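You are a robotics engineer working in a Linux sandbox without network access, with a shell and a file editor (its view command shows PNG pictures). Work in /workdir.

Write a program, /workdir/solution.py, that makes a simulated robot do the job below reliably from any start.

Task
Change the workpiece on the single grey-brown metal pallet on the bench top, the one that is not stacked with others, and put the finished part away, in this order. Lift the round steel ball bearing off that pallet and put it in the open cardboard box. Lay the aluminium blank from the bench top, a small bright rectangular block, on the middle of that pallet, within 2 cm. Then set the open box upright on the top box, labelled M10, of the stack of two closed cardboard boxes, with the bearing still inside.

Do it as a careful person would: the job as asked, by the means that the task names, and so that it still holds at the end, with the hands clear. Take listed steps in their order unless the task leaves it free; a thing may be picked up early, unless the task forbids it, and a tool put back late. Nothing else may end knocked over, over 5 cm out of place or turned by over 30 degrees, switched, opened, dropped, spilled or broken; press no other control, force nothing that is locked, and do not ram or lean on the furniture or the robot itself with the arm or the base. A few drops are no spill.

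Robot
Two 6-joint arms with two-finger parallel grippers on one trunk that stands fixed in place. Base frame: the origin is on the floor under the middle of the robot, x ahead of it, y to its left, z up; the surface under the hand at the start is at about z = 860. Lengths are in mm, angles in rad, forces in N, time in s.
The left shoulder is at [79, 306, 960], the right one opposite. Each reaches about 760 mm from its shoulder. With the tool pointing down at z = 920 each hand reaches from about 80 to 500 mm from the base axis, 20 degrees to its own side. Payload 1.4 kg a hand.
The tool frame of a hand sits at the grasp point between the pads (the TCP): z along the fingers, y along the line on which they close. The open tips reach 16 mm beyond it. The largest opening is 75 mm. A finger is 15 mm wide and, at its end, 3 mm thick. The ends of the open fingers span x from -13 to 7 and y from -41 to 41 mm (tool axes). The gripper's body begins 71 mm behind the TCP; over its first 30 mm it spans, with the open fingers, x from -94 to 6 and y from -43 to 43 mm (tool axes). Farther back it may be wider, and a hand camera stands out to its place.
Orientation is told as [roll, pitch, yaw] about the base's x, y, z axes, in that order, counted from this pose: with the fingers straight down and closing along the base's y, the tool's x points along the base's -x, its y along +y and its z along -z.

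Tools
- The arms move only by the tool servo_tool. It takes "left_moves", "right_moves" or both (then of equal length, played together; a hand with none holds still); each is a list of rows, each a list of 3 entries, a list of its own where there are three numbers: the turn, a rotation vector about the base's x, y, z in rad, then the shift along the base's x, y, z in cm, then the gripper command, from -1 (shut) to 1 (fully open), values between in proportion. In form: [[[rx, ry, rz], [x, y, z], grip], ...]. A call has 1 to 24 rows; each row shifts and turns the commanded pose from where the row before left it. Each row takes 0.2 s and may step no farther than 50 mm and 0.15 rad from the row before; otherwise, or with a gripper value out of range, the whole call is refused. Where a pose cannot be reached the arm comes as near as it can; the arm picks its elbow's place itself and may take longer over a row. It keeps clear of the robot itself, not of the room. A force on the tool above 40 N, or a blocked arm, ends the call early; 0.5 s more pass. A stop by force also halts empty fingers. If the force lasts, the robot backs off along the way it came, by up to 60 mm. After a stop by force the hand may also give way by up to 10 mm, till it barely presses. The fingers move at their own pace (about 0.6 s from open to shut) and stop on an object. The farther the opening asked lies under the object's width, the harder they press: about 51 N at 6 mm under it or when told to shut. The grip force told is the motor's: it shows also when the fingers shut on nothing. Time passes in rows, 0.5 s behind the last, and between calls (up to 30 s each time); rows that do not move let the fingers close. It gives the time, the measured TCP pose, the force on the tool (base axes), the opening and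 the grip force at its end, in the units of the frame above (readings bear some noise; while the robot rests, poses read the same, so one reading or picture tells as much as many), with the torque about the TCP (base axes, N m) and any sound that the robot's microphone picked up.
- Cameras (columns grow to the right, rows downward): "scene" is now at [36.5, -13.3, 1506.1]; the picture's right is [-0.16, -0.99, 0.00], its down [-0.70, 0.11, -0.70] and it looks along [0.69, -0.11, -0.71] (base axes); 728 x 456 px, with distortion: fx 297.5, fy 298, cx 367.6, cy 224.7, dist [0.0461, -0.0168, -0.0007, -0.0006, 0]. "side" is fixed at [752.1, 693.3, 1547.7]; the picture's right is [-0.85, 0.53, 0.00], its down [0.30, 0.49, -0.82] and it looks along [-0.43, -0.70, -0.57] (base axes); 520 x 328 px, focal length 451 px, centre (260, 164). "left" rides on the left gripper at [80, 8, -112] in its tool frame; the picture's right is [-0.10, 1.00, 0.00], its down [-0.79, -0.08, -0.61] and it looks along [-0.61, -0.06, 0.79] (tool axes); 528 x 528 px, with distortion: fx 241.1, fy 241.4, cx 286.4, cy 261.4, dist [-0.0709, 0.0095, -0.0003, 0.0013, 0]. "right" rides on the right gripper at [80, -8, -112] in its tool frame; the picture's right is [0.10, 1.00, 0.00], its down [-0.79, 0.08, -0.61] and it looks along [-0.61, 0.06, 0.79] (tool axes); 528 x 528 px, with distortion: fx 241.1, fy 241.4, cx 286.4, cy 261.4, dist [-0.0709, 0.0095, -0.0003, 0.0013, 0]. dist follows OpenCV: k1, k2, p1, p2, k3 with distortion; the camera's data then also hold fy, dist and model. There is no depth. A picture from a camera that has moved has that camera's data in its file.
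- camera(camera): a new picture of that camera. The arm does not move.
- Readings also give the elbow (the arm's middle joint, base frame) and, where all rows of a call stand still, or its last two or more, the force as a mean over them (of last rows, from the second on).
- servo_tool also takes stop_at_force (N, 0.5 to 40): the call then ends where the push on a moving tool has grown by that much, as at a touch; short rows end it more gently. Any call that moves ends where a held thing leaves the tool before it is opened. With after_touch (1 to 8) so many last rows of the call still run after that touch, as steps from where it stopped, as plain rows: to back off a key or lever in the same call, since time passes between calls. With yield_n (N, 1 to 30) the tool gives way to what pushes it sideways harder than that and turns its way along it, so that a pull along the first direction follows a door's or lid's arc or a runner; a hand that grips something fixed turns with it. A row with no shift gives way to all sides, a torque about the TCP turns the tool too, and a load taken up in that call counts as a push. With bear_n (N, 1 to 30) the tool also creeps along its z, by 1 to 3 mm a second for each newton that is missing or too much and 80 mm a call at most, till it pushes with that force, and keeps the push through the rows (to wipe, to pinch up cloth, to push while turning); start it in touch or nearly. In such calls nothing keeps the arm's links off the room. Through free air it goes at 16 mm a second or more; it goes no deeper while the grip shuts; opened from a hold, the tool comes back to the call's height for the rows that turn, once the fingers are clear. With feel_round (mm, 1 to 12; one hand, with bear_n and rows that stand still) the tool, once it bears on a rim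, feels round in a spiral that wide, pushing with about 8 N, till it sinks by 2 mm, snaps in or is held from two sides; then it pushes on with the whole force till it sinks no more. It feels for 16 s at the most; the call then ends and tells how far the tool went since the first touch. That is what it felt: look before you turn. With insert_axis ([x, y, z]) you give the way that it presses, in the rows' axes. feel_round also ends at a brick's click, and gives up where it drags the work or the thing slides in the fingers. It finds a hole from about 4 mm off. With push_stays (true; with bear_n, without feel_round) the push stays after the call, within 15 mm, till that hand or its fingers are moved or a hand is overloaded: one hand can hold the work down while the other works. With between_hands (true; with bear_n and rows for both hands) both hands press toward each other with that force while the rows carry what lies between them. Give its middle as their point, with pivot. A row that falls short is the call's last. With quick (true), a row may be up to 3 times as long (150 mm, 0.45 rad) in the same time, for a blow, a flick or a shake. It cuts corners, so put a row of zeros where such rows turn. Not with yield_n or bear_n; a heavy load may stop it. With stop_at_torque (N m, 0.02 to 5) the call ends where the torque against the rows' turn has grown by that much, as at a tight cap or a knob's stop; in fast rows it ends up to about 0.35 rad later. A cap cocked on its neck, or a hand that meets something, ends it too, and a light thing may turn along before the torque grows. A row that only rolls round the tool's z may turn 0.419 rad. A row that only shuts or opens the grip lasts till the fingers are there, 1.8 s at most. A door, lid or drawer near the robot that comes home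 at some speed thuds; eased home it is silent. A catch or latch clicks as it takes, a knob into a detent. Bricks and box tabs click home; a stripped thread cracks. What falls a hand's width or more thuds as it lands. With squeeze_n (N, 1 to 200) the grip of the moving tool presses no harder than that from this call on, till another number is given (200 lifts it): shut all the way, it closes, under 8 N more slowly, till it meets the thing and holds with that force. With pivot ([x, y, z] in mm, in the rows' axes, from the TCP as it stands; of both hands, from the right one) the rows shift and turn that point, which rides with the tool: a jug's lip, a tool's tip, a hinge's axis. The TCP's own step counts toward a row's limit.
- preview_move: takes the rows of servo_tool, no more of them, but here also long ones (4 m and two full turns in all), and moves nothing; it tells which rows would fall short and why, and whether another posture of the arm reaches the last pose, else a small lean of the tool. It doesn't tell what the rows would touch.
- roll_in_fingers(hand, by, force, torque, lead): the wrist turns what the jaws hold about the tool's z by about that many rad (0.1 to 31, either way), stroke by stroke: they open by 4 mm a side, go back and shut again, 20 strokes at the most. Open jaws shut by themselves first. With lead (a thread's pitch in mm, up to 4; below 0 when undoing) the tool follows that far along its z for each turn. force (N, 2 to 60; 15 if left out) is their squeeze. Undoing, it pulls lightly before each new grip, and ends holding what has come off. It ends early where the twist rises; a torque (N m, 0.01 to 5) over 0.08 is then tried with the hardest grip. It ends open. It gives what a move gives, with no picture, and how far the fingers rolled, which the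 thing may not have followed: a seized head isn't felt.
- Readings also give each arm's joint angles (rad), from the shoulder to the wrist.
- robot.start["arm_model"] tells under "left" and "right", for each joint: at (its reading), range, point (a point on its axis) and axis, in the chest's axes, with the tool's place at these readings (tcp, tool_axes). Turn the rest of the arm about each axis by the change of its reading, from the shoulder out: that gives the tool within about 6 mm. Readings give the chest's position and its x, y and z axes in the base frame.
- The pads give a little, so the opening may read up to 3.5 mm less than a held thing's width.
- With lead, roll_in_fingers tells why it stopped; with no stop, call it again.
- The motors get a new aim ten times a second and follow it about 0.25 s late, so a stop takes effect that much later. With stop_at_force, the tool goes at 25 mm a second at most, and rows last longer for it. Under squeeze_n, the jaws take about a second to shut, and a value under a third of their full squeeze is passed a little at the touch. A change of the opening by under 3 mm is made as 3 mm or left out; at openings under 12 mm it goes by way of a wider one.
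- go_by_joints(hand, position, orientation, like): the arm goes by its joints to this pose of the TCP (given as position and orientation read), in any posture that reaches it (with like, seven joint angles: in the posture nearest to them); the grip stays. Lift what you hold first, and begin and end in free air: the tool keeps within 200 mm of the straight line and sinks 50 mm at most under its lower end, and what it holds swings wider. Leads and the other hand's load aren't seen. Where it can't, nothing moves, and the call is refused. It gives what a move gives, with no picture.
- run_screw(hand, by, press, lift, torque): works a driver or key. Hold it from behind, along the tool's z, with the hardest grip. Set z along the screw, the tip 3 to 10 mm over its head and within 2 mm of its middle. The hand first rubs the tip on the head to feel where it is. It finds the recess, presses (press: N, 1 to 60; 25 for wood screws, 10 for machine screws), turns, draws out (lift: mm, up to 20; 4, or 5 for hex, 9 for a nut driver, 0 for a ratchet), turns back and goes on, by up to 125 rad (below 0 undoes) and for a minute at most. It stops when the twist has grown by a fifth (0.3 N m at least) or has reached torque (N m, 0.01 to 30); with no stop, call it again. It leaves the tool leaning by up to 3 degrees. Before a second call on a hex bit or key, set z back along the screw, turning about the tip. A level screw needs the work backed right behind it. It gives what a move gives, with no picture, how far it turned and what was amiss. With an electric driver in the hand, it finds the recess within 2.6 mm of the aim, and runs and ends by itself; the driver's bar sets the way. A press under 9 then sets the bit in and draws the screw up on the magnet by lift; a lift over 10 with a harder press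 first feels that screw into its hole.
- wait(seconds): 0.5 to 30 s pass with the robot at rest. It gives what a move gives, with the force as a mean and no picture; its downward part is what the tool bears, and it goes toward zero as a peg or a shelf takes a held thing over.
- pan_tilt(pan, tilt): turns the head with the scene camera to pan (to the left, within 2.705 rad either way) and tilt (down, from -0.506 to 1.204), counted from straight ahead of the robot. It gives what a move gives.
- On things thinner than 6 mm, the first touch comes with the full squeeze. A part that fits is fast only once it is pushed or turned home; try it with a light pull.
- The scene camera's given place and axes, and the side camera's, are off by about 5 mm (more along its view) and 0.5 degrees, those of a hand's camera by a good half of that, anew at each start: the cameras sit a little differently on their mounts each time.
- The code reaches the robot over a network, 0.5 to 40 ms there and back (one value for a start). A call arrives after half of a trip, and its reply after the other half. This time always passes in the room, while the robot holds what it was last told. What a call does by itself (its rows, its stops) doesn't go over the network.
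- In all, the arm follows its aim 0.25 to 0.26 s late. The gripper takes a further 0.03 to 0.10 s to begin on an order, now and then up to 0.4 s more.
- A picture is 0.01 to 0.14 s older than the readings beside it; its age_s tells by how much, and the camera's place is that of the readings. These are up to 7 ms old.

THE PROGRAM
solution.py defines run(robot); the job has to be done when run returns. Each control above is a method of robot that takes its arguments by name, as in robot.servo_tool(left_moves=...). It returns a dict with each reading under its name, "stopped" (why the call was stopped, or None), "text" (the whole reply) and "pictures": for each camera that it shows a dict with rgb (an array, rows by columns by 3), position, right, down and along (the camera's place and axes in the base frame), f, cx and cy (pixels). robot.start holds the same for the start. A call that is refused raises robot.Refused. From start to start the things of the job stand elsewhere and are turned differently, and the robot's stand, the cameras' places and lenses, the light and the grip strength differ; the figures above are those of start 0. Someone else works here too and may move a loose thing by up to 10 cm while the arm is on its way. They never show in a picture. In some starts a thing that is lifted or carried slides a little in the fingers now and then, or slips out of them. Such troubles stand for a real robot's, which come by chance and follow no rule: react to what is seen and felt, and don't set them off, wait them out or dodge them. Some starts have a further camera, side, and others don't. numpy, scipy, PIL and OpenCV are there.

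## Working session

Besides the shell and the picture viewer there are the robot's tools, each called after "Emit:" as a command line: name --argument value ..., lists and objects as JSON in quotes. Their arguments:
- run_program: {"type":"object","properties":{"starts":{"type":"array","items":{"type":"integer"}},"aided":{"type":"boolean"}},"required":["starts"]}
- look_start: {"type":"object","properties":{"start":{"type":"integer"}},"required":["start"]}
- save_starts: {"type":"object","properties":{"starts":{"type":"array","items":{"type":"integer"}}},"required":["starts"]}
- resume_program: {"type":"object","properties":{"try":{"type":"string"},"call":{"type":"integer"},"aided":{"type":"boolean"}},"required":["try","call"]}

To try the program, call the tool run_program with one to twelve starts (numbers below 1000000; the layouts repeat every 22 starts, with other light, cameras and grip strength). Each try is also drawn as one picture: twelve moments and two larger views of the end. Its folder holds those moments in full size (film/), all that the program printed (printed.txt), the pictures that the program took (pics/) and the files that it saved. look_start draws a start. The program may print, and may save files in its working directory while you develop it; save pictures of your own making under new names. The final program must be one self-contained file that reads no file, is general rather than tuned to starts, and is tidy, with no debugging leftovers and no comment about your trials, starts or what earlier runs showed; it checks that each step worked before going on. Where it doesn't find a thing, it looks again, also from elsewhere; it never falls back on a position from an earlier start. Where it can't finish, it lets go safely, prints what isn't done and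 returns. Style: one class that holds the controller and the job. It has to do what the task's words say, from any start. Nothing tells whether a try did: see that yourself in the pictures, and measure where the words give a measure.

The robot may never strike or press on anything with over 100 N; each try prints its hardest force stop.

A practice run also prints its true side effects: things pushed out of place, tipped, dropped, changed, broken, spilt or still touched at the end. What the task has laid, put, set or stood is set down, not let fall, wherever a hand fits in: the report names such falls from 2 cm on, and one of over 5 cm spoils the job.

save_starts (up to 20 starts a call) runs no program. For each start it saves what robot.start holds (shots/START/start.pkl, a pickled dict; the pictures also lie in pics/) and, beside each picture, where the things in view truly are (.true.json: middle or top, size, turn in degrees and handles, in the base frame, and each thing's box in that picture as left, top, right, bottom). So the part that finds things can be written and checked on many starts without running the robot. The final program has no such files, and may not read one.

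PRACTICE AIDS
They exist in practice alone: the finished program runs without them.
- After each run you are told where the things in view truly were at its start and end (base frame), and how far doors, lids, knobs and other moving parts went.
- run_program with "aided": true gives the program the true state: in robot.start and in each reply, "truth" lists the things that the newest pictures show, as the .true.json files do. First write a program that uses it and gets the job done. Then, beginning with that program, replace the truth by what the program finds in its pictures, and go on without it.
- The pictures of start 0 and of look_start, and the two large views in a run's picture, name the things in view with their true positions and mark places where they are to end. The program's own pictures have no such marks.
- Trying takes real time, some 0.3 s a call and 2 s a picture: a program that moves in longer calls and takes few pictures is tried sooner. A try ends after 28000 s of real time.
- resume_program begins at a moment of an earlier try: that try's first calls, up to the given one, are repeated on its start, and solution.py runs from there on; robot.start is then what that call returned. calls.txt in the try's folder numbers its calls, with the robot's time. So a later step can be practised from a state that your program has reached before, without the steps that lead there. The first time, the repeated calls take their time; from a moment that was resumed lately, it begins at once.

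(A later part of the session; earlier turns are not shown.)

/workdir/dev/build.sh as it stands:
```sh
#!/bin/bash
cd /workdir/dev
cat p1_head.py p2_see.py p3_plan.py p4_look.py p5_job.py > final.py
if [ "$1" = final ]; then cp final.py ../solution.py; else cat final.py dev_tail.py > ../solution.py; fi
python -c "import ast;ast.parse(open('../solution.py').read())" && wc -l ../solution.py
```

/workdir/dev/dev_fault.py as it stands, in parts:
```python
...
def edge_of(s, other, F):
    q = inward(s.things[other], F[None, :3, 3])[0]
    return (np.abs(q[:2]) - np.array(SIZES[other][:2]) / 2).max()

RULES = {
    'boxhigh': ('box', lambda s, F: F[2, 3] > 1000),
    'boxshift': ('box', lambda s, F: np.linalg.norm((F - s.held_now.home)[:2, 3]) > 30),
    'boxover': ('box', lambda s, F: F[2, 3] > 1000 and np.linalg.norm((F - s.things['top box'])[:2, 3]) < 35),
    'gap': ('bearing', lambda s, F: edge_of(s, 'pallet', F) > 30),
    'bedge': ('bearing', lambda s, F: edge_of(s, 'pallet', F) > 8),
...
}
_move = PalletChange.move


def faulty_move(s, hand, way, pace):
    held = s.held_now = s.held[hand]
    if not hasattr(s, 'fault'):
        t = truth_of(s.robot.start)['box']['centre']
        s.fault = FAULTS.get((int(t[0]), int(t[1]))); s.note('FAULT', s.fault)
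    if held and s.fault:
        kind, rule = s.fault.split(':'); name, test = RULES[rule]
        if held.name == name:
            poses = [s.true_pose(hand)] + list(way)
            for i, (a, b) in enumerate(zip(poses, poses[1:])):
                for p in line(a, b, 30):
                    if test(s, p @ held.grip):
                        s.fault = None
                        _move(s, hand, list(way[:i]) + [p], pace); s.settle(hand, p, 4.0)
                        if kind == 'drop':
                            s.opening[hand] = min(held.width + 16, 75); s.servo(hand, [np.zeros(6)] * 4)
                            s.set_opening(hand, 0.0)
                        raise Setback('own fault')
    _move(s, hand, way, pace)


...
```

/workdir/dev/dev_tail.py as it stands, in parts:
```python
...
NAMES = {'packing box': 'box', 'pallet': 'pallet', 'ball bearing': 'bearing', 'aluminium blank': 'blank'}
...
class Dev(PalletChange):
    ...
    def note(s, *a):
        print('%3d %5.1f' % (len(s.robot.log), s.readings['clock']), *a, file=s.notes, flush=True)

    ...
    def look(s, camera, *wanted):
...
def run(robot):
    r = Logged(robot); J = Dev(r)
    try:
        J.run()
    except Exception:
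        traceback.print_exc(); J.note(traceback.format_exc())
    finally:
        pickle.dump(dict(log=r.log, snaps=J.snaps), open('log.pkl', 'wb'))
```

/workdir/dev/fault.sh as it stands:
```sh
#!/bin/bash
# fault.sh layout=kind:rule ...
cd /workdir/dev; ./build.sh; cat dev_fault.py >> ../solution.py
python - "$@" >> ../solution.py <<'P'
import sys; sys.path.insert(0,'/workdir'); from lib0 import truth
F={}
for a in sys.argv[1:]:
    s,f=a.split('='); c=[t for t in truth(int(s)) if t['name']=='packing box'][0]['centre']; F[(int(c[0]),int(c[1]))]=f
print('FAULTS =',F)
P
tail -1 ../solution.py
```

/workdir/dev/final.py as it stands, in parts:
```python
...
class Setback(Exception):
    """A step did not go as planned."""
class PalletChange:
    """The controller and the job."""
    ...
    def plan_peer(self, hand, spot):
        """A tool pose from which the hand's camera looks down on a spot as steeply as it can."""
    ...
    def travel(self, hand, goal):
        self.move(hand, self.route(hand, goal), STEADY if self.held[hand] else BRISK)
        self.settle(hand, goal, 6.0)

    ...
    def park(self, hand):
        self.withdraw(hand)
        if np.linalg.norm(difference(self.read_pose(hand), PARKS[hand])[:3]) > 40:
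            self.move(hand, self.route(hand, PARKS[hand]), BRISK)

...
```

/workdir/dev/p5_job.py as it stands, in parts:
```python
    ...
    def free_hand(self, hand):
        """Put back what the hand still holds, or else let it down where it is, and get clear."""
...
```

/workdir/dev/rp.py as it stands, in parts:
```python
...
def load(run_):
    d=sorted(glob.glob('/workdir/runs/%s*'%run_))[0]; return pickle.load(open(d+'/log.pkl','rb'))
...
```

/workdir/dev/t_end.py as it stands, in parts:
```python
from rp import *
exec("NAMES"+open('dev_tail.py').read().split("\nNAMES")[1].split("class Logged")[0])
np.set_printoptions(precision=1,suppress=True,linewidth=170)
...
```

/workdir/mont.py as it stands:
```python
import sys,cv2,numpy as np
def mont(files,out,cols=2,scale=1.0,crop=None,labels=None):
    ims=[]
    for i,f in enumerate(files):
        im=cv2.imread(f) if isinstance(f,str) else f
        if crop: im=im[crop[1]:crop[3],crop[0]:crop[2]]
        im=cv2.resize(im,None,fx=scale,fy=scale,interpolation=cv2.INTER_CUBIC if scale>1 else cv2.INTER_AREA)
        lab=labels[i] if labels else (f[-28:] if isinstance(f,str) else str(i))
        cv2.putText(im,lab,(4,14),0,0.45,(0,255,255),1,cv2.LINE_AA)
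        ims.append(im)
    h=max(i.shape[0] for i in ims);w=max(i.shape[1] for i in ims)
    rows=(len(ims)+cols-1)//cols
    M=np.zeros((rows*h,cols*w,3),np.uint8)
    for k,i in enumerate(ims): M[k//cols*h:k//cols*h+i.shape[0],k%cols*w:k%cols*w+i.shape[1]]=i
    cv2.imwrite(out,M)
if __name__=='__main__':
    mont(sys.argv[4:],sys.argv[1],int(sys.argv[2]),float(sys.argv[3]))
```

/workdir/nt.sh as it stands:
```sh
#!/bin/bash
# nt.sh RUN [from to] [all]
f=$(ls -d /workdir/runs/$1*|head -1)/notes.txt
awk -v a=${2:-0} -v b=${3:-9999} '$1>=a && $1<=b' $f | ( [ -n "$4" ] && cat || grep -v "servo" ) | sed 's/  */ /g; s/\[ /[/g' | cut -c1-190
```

```bash
cd /workdir; for f in runs/*/notes.txt; do grep -n "left the tool\|isn't in the hand" $f | while read l; do n=$(echo $l | cut -d: -f1); echo "== $f"; awk -v n=$n 'NR<=n && /GRASP/ {g=NR} {L[NR]=$0} END {for(i=g;i<=n;i++) if (L[i] !~ /SETBACK/) print L[i]}' $f | sed 's/  */ /g; s/\[ /[/g' | grep -v " look " | cut -c1-130; done; done 2>/dev/null | awk '/^==/{c++} {print}' | head -150
```

```text
== runs/007_start0/notes.txt
 56 74.4 GRASP right blank 40
 57 76.0 servo r 1 ask [0. 0. 0.] got [0.1 0.1 -0.7] at [361.9 -94.3 880. ] tilt 24 F [0.1 0.1 2.4] w 39.7 
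 58 78.1 servo r 6 ask [-14.5 1.4 70. ] got [-16.2 -3.1 59.2] at [345.7 -97.4 939.2] tilt 23 F [0.3 -0.2 -0.1] w 0.0 stopped in ro
== runs/007_start0/notes.txt
 56 74.4 GRASP right blank 40
 57 76.0 servo r 1 ask [0. 0. 0.] got [0.1 0.1 -0.7] at [361.9 -94.3 880. ] tilt 24 F [0.1 0.1 2.4] w 39.7 
 58 78.1 servo r 6 ask [-14.5 1.4 70. ] got [-16.2 -3.1 59.2] at [345.7 -97.4 939.2] tilt 23 F [0.3 -0.2 -0.1] w 0.0 stopped in ro
== runs/008_start1/notes.txt
 99 143.7 GRASP right blank 40
100 144.9 servo r 1 ask [0. 0. 0.] got [-0.5 0.3 -1. ] at [382.1 61.2 878.7] tilt 24 F [1.2 0.5 3.5] w 39.5 
101 146.9 servo r 7 ask [-10.5 -12.5 71.3] got [-14. -16.5 49.1] at [368.1 44.6 927.8] tilt 21 F [-3.3 -4.4 -4.9] w 39.5 
102 147.8 servo r 2 ask [3.5 4.2 22.7] got [4.3 4.3 23.9] at [372.3 48.9 951.7] tilt 24 F [2.8 2.1 -2.6] w 39.5 
103 147.8 LAY pallet
104 151.3 servo r 22 ask [143.8 -279. -5.7] got [44.6 -63. 36.5] at [416.7 -14.4 988.3] tilt 25 F [-0.2 -0.3 0.7] w 0.0 stopped in
== runs/008_start1/notes.txt
 99 143.7 GRASP right blank 40
100 144.9 servo r 1 ask [0. 0. 0.] got [-0.5 0.3 -1. ] at [382.1 61.2 878.7] tilt 24 F [1.2 0.5 3.5] w 39.5 
101 146.9 servo r 7 ask [-10.5 -12.5 71.3] got [-14. -16.5 49.1] at [368.1 44.6 927.8] tilt 21 F [-3.3 -4.4 -4.9] w 39.5 
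102 147.8 servo r 2 ask [3.5 4.2 22.7] got [4.3 4.3 23.9] at [372.3 48.9 951.7] tilt 24 F [2.8 2.1 -2.6] w 39.5 
103 147.8 LAY pallet
104 151.3 servo r 22 ask [143.8 -279. -5.7] got [44.6 -63. 36.5] at [416.7 -14.4 988.3] tilt 25 F [-0.2 -0.3 0.7] w 0.0 stopped in
== runs/008_start1/notes.txt
122 176.6 GRASP right blank 40
123 177.9 servo r 1 ask [0. 0. 0.] got [-0.7 -1.1 0.1] at [373.2 23.2 880.5] tilt 24 F [-2.1 -2.4 0.6] w 39.5 
124 179.6 servo r 6 ask [-13.8 6.2 69.4] got [-13.6 6. 59.6] at [359.6 29.2 940.1] tilt 23 F [-1.7 -2.4 -2.9] w 39.5 
125 180.4 servo r 1 ask [0.3 0.4 10.1] got [0. 0.1 4. ] at [359.6 29.3 944.1] tilt 24 F [-4.3 -6.5 -6.8] w 39.5 
126 180.4 LAY pallet
127 186.9 servo r 22 ask [154.1 -260.7 7.5] got [148.9 -256.3 25.7] at [509.4 -227. 968.6] tilt 25 F [2.9 1. 2.3] w 0.0 stopped in
== runs/008_start1/notes.txt
122 176.6 GRASP right blank 40
123 177.9 servo r 1 ask [0. 0. 0.] got [-0.7 -1.1 0.1] at [373.2 23.2 880.5] tilt 24 F [-2.1 -2.4 0.6] w 39.5 
124 179.6 servo r 6 ask [-13.8 6.2 69.4] got [-13.6 6. 59.6] at [359.6 29.2 940.1] tilt 23 F [-1.7 -2.4 -2.9] w 39.5 
125 180.4 servo r 1 ask [0.3 0.4 10.1] got [0. 0.1 4. ] at [359.6 29.3 944.1] tilt 24 F [-4.3 -6.5 -6.8] w 39.5 
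126 180.4 LAY pallet
127 186.9 servo r 22 ask [154.1 -260.7 7.5] got [148.9 -256.3 25.7] at [509.4 -227. 968.6] tilt 25 F [2.9 1. 2.3] w 0.0 stopped in
== runs/008_start13/notes.txt
 60 98.1 GRASP right bearing 52
 61 99.6 servo r 1 ask [0. 0. 0.] got [-0. 0.8 -0.1] at [563.9 -278.3 910.3] tilt 28 F [-1.2 -0.3 1.8] w 50.8 
 62 101.6 servo r 7 ask [-15. -0.2 70.2] got [-21. -2.2 48.2] at [543. -280.5 958.5] tilt 25 F [5.7 1.1 -0.4] w 50.8 
 63 102.5 servo r 2 ask [4.9 2.1 21.4] got [4.7 1.1 21.8] at [547.6 -279.4 980.3] tilt 28 F [-0.5 -1.2 -3.1] w 50.8 
 64 102.5 LAY box
 65 105.3 servo r 22 ask [10.8 226.3 0.6] got [7.3 53.4 17.8] at [555.5 -225.7 998.8] tilt 32 F [-1.4 -0.2 -0.1] w 0.0 stopped in 
== runs/008_start13/notes.txt
 60 98.1 GRASP right bearing 52
 61 99.6 servo r 1 ask [0. 0. 0.] got [-0. 0.8 -0.1] at [563.9 -278.3 910.3] tilt 28 F [-1.2 -0.3 1.8] w 50.8 
 62 101.6 servo r 7 ask [-15. -0.2 70.2] got [-21. -2.2 48.2] at [543. -280.5 958.5] tilt 25 F [5.7 1.1 -0.4] w 50.8 
 63 102.5 servo r 2 ask [4.9 2.1 21.4] got [4.7 1.1 21.8] at [547.6 -279.4 980.3] tilt 28 F [-0.5 -1.2 -3.1] w 50.8 
 64 102.5 LAY box
 65 105.3 servo r 22 ask [10.8 226.3 0.6] got [7.3 53.4 17.8] at [555.5 -225.7 998.8] tilt 32 F [-1.4 -0.2 -0.1] w 0.0 stopped in 
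== runs/009_start8/notes.txt
 55 99.3 GRASP right bearing 52
 56 100.8 servo r 1 ask [0. 0. 0.] got [-0. -0.5 -0.1] at [511.2 -223.3 910.2] tilt 32 F [-2.2 -0.3 1.6] w 51.0 
 57 102.9 servo r 6 ask [-15.7 -3.7 69.7] got [-17.5 -3. 54.6] at [493.7 -226.3 964.9] tilt 30 F [0.1 -0.8 -0.7] w 0.0 stopped in 
== runs/009_start8/notes.txt
 55 99.3 GRASP right bearing 52
 56 100.8 servo r 1 ask [0. 0. 0.] got [-0. -0.5 -0.1] at [511.2 -223.3 910.2] tilt 32 F [-2.2 -0.3 1.6] w 51.0 
 57 102.9 servo r 6 ask [-15.7 -3.7 69.7] got [-17.5 -3. 54.6] at [493.7 -226.3 964.9] tilt 30 F [0.1 -0.8 -0.7] w 0.0 stopped in 
== runs/009_start8/notes.txt
 74 124.7 GRASP right bearing 52
 75 126.3 servo r 1 ask [0. 0. 0.] got [-0.2 -1.2 0.1] at [493.2 -225.6 910.6] tilt 32 F [-2.8 0.4 0.7] w 51.0 
 76 128.2 servo r 6 ask [-15.1 -2.5 69.4] got [-20.3 -1.8 42.7] at [472.9 -227.5 953.3] tilt 29 F [0.7 -0.1 0.4] w 0.0 stopped in 
== runs/009_start8/notes.txt
 74 124.7 GRASP right bearing 52
 75 126.3 servo r 1 ask [0. 0. 0.] got [-0.2 -1.2 0.1] at [493.2 -225.6 910.6] tilt 32 F [-2.8 0.4 0.7] w 51.0 
 76 128.2 servo r 6 ask [-15.1 -2.5 69.4] got [-20.3 -1.8 42.7] at [472.9 -227.5 953.3] tilt 29 F [0.7 -0.1 0.4] w 0.0 stopped in 
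== runs/009_start8/notes.txt
 92 149.4 GRASP right bearing 52
 93 150.9 servo r 1 ask [0. 0. 0.] got [1.2 -0.8 0.1] at [477. -225.1 910.5] tilt 32 F [-0.5 1.2 0.7] w 51.0 
 94 152.8 servo r 6 ask [-16.4 -4.1 69.4] got [-21.3 -5.5 42.9] at [455.8 -230.6 953.4] tilt 30 F [-0.8 0.3 0. ] w 0.0 stopped in 
== runs/009_start8/notes.txt
 92 149.4 GRASP right bearing 52
 93 150.9 servo r 1 ask [0. 0. 0.] got [1.2 -0.8 0.1] at [477. -225.1 910.5] tilt 32 F [-0.5 1.2 0.7] w 51.0 
 94 152.8 servo r 6 ask [-16.4 -4.1 69.4] got [-21.3 -5.5 42.9] at [455.8 -230.6 953.4] tilt 30 F [-0.8 0.3 0. ] w 0.0 stopped in 
== runs/011_start153/notes.txt
 27 83.3 GRASP right blank 40
 28 85.3 servo r 1 ask [0. 0. 0.] got [-0.4 0.1 -0.1] at [433.5 -116.7 878.7] tilt 24 F [-0.7 -1.2 0.2] w 39.6 
 29 87.4 servo r 7 ask [2.5 -0.4 71.7] got [-0.7 -2. 40.2] at [432.8 -118.7 918.9] tilt 24 F [-0.3 -0.9 0.2] w 0.0 stopped in row 
== runs/011_start153/notes.txt
 27 83.3 GRASP right blank 40
 28 85.3 servo r 1 ask [0. 0. 0.] got [-0.4 0.1 -0.1] at [433.5 -116.7 878.7] tilt 24 F [-0.7 -1.2 0.2] w 39.6 
 29 87.4 servo r 7 ask [2.5 -0.4 71.7] got [-0.7 -2. 40.2] at [432.8 -118.7 918.9] tilt 24 F [-0.3 -0.9 0.2] w 0.0 stopped in row 
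== runs/011_start167/notes.txt
 81 134.4 GRASP right bearing 52
 82 136.0 servo r 1 ask [0. 0. 0.] got [0.9 -0.2 0. ] at [546.5 -335.5 910.7] tilt 33 F [-2.9 0.7 1.2] w 50.8 
 83 137.7 servo r 6 ask [-0.2 -0.8 69.5] got [-7. 0.1 52.3] at [539.5 -335.4 963.1] tilt 29 F [-2.5 0.3 -3.6] w 50.8 
 84 138.6 servo r 2 ask [6.2 -0.8 16.6] got [5.2 0.1 14. ] at [544.7 -335.4 977.1] tilt 31 F [6.7 -0.4 -1.9] w 50.8 
 85 138.6 LAY box
 86 141.8 servo r 22 ask [0.6 307.1 2.4] got [8.2 113.4 28.7] at [553.3 -221.6 1005.2] tilt 39 F [-0.5 -0.3 -0.4] w 0.0 stopped in
== runs/011_start167/notes.txt
 81 134.4 GRASP right bearing 52
 82 136.0 servo r 1 ask [0. 0. 0.] got [0.9 -0.2 0. ] at [546.5 -335.5 910.7] tilt 33 F [-2.9 0.7 1.2] w 50.8 
 83 137.7 servo r 6 ask [-0.2 -0.8 69.5] got [-7. 0.1 52.3] at [539.5 -335.4 963.1] tilt 29 F [-2.5 0.3 -3.6] w 50.8 
 84 138.6 servo r 2 ask [6.2 -0.8 16.6] got [5.2 0.1 14. ] at [544.7 -335.4 977.1] tilt 31 F [6.7 -0.4 -1.9] w 50.8 
 85 138.6 LAY box
 86 141.8 servo r 22 ask [0.6 307.1 2.4] got [8.2 113.4 28.7] at [553.3 -221.6 1005.2] tilt 39 F [-0.5 -0.3 -0.4] w 0.0 stopped in
== runs/012_start17/notes.txt
118 182.0 GRASP right bearing 52
119 183.6 servo r 1 ask [0. 0. 0.] got [0.4 -1.1 -0.1] at [451.1 -246.1 910.4] tilt 28 F [-2.2 0.2 1.6] w 51.0 
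120 185.3 servo r 6 ask [-0.9 0.6 70.4] got [-3.6 0.3 59.1] at [447.5 -245.8 969.5] tilt 26 F [0.5 0.2 -0.8] w 1.0 stopped in row 
== runs/012_start17/notes.txt
118 182.0 GRASP right bearing 52
119 183.6 servo r 1 ask [0. 0. 0.] got [0.4 -1.1 -0.1] at [451.1 -246.1 910.4] tilt 28 F [-2.2 0.2 1.6] w 51.0 
120 185.3 servo r 6 ask [-0.9 0.6 70.4] got [-3.6 0.3 59.1] at [447.5 -245.8 969.5] tilt 26 F [0.5 0.2 -0.8] w 1.0 stopped in row 
== runs/012_start2/notes.txt
 87 151.0 GRASP right blank 40
 88 152.3 servo r 1 ask [0. 0. 0.] got [-0.7 -0.3 -2.4] at [388.7 -49.6 878.7] tilt 28 F [4.1 2. 1.6] w 39.6 
 89 154.5 servo r 7 ask [0.5 0.3 71.3] got [-2.5 -2.7 59.1] at [386.2 -52.3 937.7] tilt 27 F [0.6 0.7 -1.8] w 0.0 stopped in row 7
== runs/012_start2/notes.txt
 87 151.0 GRASP right blank 40
 88 152.3 servo r 1 ask [0. 0. 0.] got [-0.7 -0.3 -2.4] at [388.7 -49.6 878.7] tilt 28 F [4.1 2. 1.6] w 39.6 
 89 154.5 servo r 7 ask [0.5 0.3 71.3] got [-2.5 -2.7 59.1] at [386.2 -52.3 937.7] tilt 27 F [0.6 0.7 -1.8] w 0.0 stopped in row 7
== runs/012_start5/notes.txt
 23 64.7 GRASP right bearing 52
 24 66.3 servo r 1 ask [0. 0. 0.] got [0.9 -0.6 0. ] at [470. -323.4 910.9] tilt 33 F [-2. 0.9 1.4] w 51.0 
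 25 68.0 servo r 6 ask [-1. -0.2 69.1] got [-7.7 0.1 52.4] at [462.4 -323.3 963.3] tilt 29 F [-1.8 0.7 -4.7] w 51.0 
 26 69.0 servo r 2 ask [6.5 -0.3 16.9] got [6.8 -0.8 16.4] at [469.2 -324.1 979.7] tilt 32 F [5.4 0.4 -1.8] w 51.0 
 27 69.0 LAY box
 28 70.9 servo r 10 ask [40.6 129.1 23.4] got [2.4 2.1 4.6] at [471.7 -321.6 983.6] tilt 32 F [0.6 -0.7 0. ] w 0.0 stopped in row 
== runs/012_start5/notes.txt
 23 64.7 GRASP right bearing 52
 24 66.3 servo r 1 ask [0. 0. 0.] got [0.9 -0.6 0. ] at [470. -323.4 910.9] tilt 33 F [-2. 0.9 1.4] w 51.0 
 25 68.0 servo r 6 ask [-1. -0.2 69.1] got [-7.7 0.1 52.4] at [462.4 -323.3 963.3] tilt 29 F [-1.8 0.7 -4.7] w 51.0 
 26 69.0 servo r 2 ask [6.5 -0.3 16.9] got [6.8 -0.8 16.4] at [469.2 -324.1 979.7] tilt 32 F [5.4 0.4 -1.8] w 51.0 
 27 69.0 LAY box
 28 70.9 servo r 10 ask [40.6 129.1 23.4] got [2.4 2.1 4.6] at [471.7 -321.6 983.6] tilt 32 F [0.6 -0.7 0. ] w 0.0 stopped in row 
== runs/012_start5/notes.txt
 44 91.6 GRASP right bearing 52
 45 93.2 servo r 1 ask [0. 0. 0.] got [0. -0.3 -0.1] at [470.2 -324.8 911.1] tilt 32 F [-0.4 0.8 2.3] w 51.0 
 46 94.9 servo r 6 ask [-1.2 0.3 69. ] got [-7.1 1.5 49.5] at [463.1 -323.4 960.6] tilt 29 F [0.2 0. -3.5] w 51.0 
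 47 95.8 servo r 2 ask [5.7 -1.2 19.7] got [5.7 -0.8 18.9] at [468.8 -324.1 979.5] tilt 31 F [-1.3 0.1 -4.5] w 51.0 
 48 95.8 LAY box
 49 98.5 servo r 22 ask [87.2 296.7 2.9] got [23.4 42.6 22.3] at [492.2 -282.2 1001.2] tilt 35 F [0.2 -0.9 1.1] w 0.0 stopped in r
== runs/012_start5/notes.txt
 44 91.6 GRASP right bearing 52
 45 93.2 servo r 1 ask [0. 0. 0.] got [0. -0.3 -0.1] at [470.2 -324.8 911.1] tilt 32 F [-0.4 0.8 2.3] w 51.0 
 46 94.9 servo r 6 ask [-1.2 0.3 69. ] got [-7.1 1.5 49.5] at [463.1 -323.4 960.6] tilt 29 F [0.2 0. -3.5] w 51.0 
 47 95.8 servo r 2 ask [5.7 -1.2 19.7] got [5.7 -0.8 18.9] at [468.8 -324.1 979.5] tilt 31 F [-1.3 0.1 -4.5] w 51.0 
 48 95.8 LAY box
 49 98.5 servo r 22 ask [87.2 296.7 2.9] got [23.4 42.6 22.3] at [492.2 -282.2 1001.2] tilt 35 F [0.2 -0.9 1.1] w 0.0 stopped in r
== runs/012_start5/notes.txt
 73 135.8 GRASP right bearing 52
 74 137.4 servo r 1 ask [0. 0. 0.] got [0.4 -0.9 -0.3] at [427.5 -387.7 911.5] tilt 32 F [-0.9 -0.2 2.4] w 51.0 
 75 139.1 servo r 6 ask [-1.5 1. 68.9] got [-7.6 3.6 51.4] at [419.9 -384.1 962.9] tilt 29 F [-0.4 -0.5 -4.1] w 51.0 
 76 140.0 servo r 2 ask [6. -2.6 17.6] got [5. -2.1 16.8] at [424.9 -386.2 979.7] tilt 32 F [-0.1 0.9 -3.9] w 51.0 
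 77 140.0 LAY box
 78 142.7 servo r 22 ask [131.7 357.8 2.6] got [41.8 60.9 25. ] at [466.6 -323.8 1004.3] tilt 36 F [0.3 -0.3 0.5] w 0.0 stopped in
== runs/012_start5/notes.txt
 73 135.8 GRASP right bearing 52
 74 137.4 servo r 1 ask [0. 0. 0.] got [0.4 -0.9 -0.3] at [427.5 -387.7 911.5] tilt 32 F [-0.9 -0.2 2.4] w 51.0 
```

View /workdir/runs/012_start7/film.png

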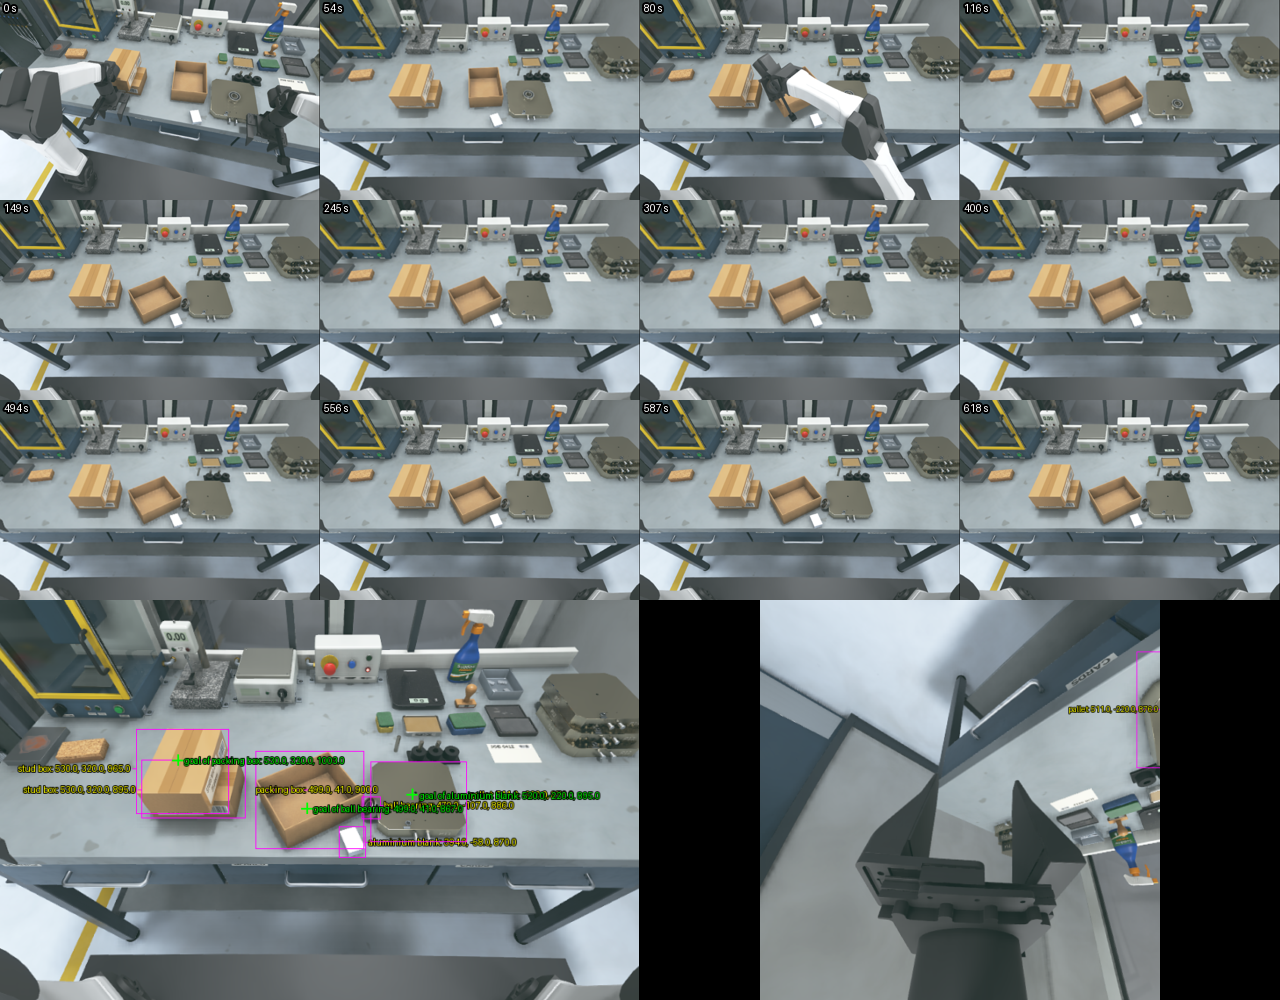

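```bash
cd /workdir; ./nt.sh 012_start7 60 90 | cut -c1-200; cat dev/rp.py; python - <<'P'
import pickle,numpy as np
L=pickle.load(open('runs/012_start7/log.pkl','rb'))
s=L['snaps'][-1]
print([t for t in s['rep']['truth'] if t['name']=='ball bearing'])
print(s['after']['things']['bearing'].round(2))
P
```

```text
 61 124.8 look right ('bearing',) | fin 0.85/403 box 0.90/715 pal 0.92/681 bla 0.81/104 bea 0.97/288 | bea[-2 -4 0] 0.2s
 64 126.8 look right ('bearing',) | fin 0.85/403 box 0.87/556 pal 0.95/672 bla 0.86/54 bea 0.97/297 | bea[-2 -4 0] 0.2s
 67 128.8 look right ('bearing',) | fin 0.91/403 box 0.93/355 pal 0.93/654 bea 0.93/298 | bea[-1 -4 0] 0.2s
 67 128.8 GRASP right bearing 52
 71 133.1 look right () | fin 0.84/362 bea 0.90/279 ; fin 0.84/362 bea 0.92/286 ; fin 0.84/362 box 0.90/743 pal 0.92/607 bla 0.83/115 bea 0.90/279 | bea[-2 -4 0] 0.7s
 71 133.1 LAY box
 75 140.1 SETBACK own fault
 75 140.1 RELEASE right
 79 148.4 WORK
 81 149.4 look scene ('top box', 'box', 'pallet', 'blank', 'bearing') MISS ['bearing'] | bea 0.61/72 ; bea 0.26/142 ; bea 0.60/36 ; bea 0.47/67 | bea[5 -8 -18] tilt 0/124 1.3s
 83 152.0 look scene ('bearing',) | top 0.88/667 box 0.79/1092 pal 0.85/310 bla 0.76/164 bea 0.64/63 low 0.91/342 | bea[12 -9 -18] tilt 0/124 0.3s
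 83 152.0 PICK bearing
 83 152.0 SETBACK the bearing cannot be reached
 83 152.0 WORK
 85 183.2 look scene ('top box', 'box', 'pallet', 'blank', 'bearing') | top 0.86/514 box 0.76/979 pal 0.86/327 bla 0.76/154 bea 0.64/64 low 0.91/287 | bea[13 -9 -18] tilt 0/124 0.3s
 85 183.2 PICK bearing
 85 183.2 SETBACK the bearing cannot be reached
 85 183.2 WORK
 87 214.3 look scene ('top box', 'box', 'pallet', 'blank', 'bearing') | top 0.86/514 box 0.76/979 pal 0.86/327 bla 0.76/154 bea 0.61/64 low 0.91/287 | bea[13 -10 -18] tilt 0/124 0.2s
 87 214.3 PICK bearing
 87 214.3 SETBACK the bearing cannot be reached
 87 214.3 WORK
 89 245.3 look scene ('top box', 'box', 'pallet', 'blank', 'bearing') | top 0.86/514 box 0.76/979 pal 0.86/327 bla 0.76/154 bea 0.61/64 low 0.91/287 | bea[13 -10 -18] tilt 0/124 0.3s
 89 245.3 PICK bearing
 89 245.3 SETBACK the bearing cannot be reached
 89 245.3 WORK
import sys,glob,pickle,time,copy
exec(compile(open('/workdir/dev/final.py').read(),'final.py','exec'))
sys.path.insert(0,'/workdir'); from lib0 import truth,start
from mont import mont
np.set_printoptions(precision=2,suppress=True,linewidth=170)
class Fake:
    def __init__(s,st): s.start=st; s.rep=st
    def camera(s,camera): return s.rep
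def load(run_):
    d=sorted(glob.glob('/workdir/runs/%s*'%run_))[0]; return pickle.load(open(d+'/log.pkl','rb'))
def at(D,call,when='after'):
    sn=[s for s in D['snaps'] if s['call']==call][0]; st=copy.deepcopy(sn[when])
    rob=Fake(st['readings']); rob.rep=sn['rep']; J=PalletChange(rob)
    for k,v in st.items(): setattr(J,k,v)
    if 'head mount' in J.errors: J.errors={k.replace('head','scene'):v for k,v in J.errors.items()}
    return J,sn
def overlay(J,v,names=None):
    im=v.rgb[...,::-1].copy(); eye=J.camera_pose(v); fr=dict(J.things); names=list(names or J.things)
    if v.camera in SIDES: fr['fingers']=J.true_pose(v.camera); names=['fingers']+names
    if names:
      S,o=J.visible_edges(v,eye,fr,names)
      if len(S):
        m=J.match_edges(v,eye,S,3); tol=0.6+0.3*np.linalg.norm(m.pull,axis=1)
        for u,d,c,t in zip(J.project(v,eye,S[:,0]),m.miss,m.clarity,tol): cv2.circle(im,tuple((u*8).astype(int)),9,(0,255,0) if abs(d)<1.3*t and c>0 else (0,0,255),-1,cv2.LINE_AA,3)
    cs,_=cv2.findContours(v.covered.astype(np.uint8),cv2.RETR_LIST,cv2.CHAIN_APPROX_NONE); cv2.drawContours(im,cs,-1,(255,200,0),1)
    return im
if __name__=='__main__':
    ims=[];labs=[]
    for a in sys.argv[3:]:
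        r,cs=a.split(':'); D=load(r)
        for c in cs.split(','):
            J,sn=at(D,int(c)); ims.append(overlay(J,J.take_view(sn['camera']))); labs.append(r+':'+c)
    mont(ims,'/workdir/v/a.png',int(sys.argv[1]),float(sys.argv[2]),labels=labs)
[{'name': 'ball bearing', 'centre': [479.0, -107.0, 886.0], 'size': [52.0, 52.0, 15.0], 'yaw': 14.0, 'tilt': 124, 'foot_top_z': [853.0, 918.0]}]
[[ 9.8000e-01 -1.9000e-01 -0.0000e+00  4.9216e+02]
 [ 1.9000e-01  9.8000e-01  0.0000e+00 -1.1669e+02]
 [ 0.0000e+00 -0.0000e+00  1.0000e+00  8.6004e+02]
 [ 0.0000e+00  0.0000e+00  0.0000e+00  1.0000e+00]]
```

```bash
cd /workdir/dev; python - <<'P'
s=open('dev_fault.py').read()
s=s.replace("""_move = PalletChange.move
""","""for _d in range(-30, 31):
    RULES['bedge%d' % _d] = ('bearing', lambda s, F, d=_d: edge_of(s, 'pallet', F) > d)
    RULES['brim%d' % _d] = ('bearing', lambda s, F, d=_d: edge_of(s, 'box', F) < d)
    RULES['kedge%d' % _d] = ('blank', lambda s, F, d=_d: edge_of(s, 'pallet', F) < d)
_move = PalletChange.move


def study(s, hand, name):
    s.free_hand(hand); s.park(hand)
    place = s.things.pop(name); s.note('PLACE', place[:3, 3])
    s.look('scene')
    for h in ('right', 'left'):
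        s.travel(h, s.plan_peer(h, place)); s.look(h); s.snaps[-1]['place'] = place; s.snaps[-1]['name'] = name
        if h == 'right': s.park(h)
    print([t for t in s.robot.last_pic['truth'] if NAMES.get(t['name']) == name])
    raise KeyError('study done')
""")
s=s.replace("""                        if kind == 'drop':""","""                        if kind in ('drop', 'study'):""")
s=s.replace("""                        raise Setback('own fault')""","""                        if kind == 'study':
                            study(s, hand, name)
                        raise Setback('own fault')""")
open('dev_fault.py','w').write(s)
t=open('dev_tail.py').read()
t=t.replace("""    except Exception:
        traceback""","""    except KeyError as e:
        if 'study' not in str(e): traceback.print_exc()
    except Exception:
        traceback""")
open('dev_tail.py','w').write(t)
P
./fault.sh 0=study:bedge2 1=study:bedge6 2=study:bedge10 3=study:bedge14 4=study:bedge18 6=study:bedge8 7=study:brim2 8=study:brim-6 9=study:kedge16 10=study:kedge8 11=study:kedge2 12=study:kedge12
```

```text
1600 ../solution.py
FAULTS = {(544, -12): 'study:bedge2', (571, 32): 'study:bedge6', (590, 64): 'study:bedge10', (578, 11): 'study:bedge14', (607, 11): 'study:bedge18', (624, 3): 'study:bedge8', (576, -6): 'study:brim2', (614, 98): 'study:brim-6', (617, -11): 'study:kedge16', (557, 81): 'study:kedge8', (620, 47): 'study:kedge2', (538, 18): 'study:kedge12'}
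```

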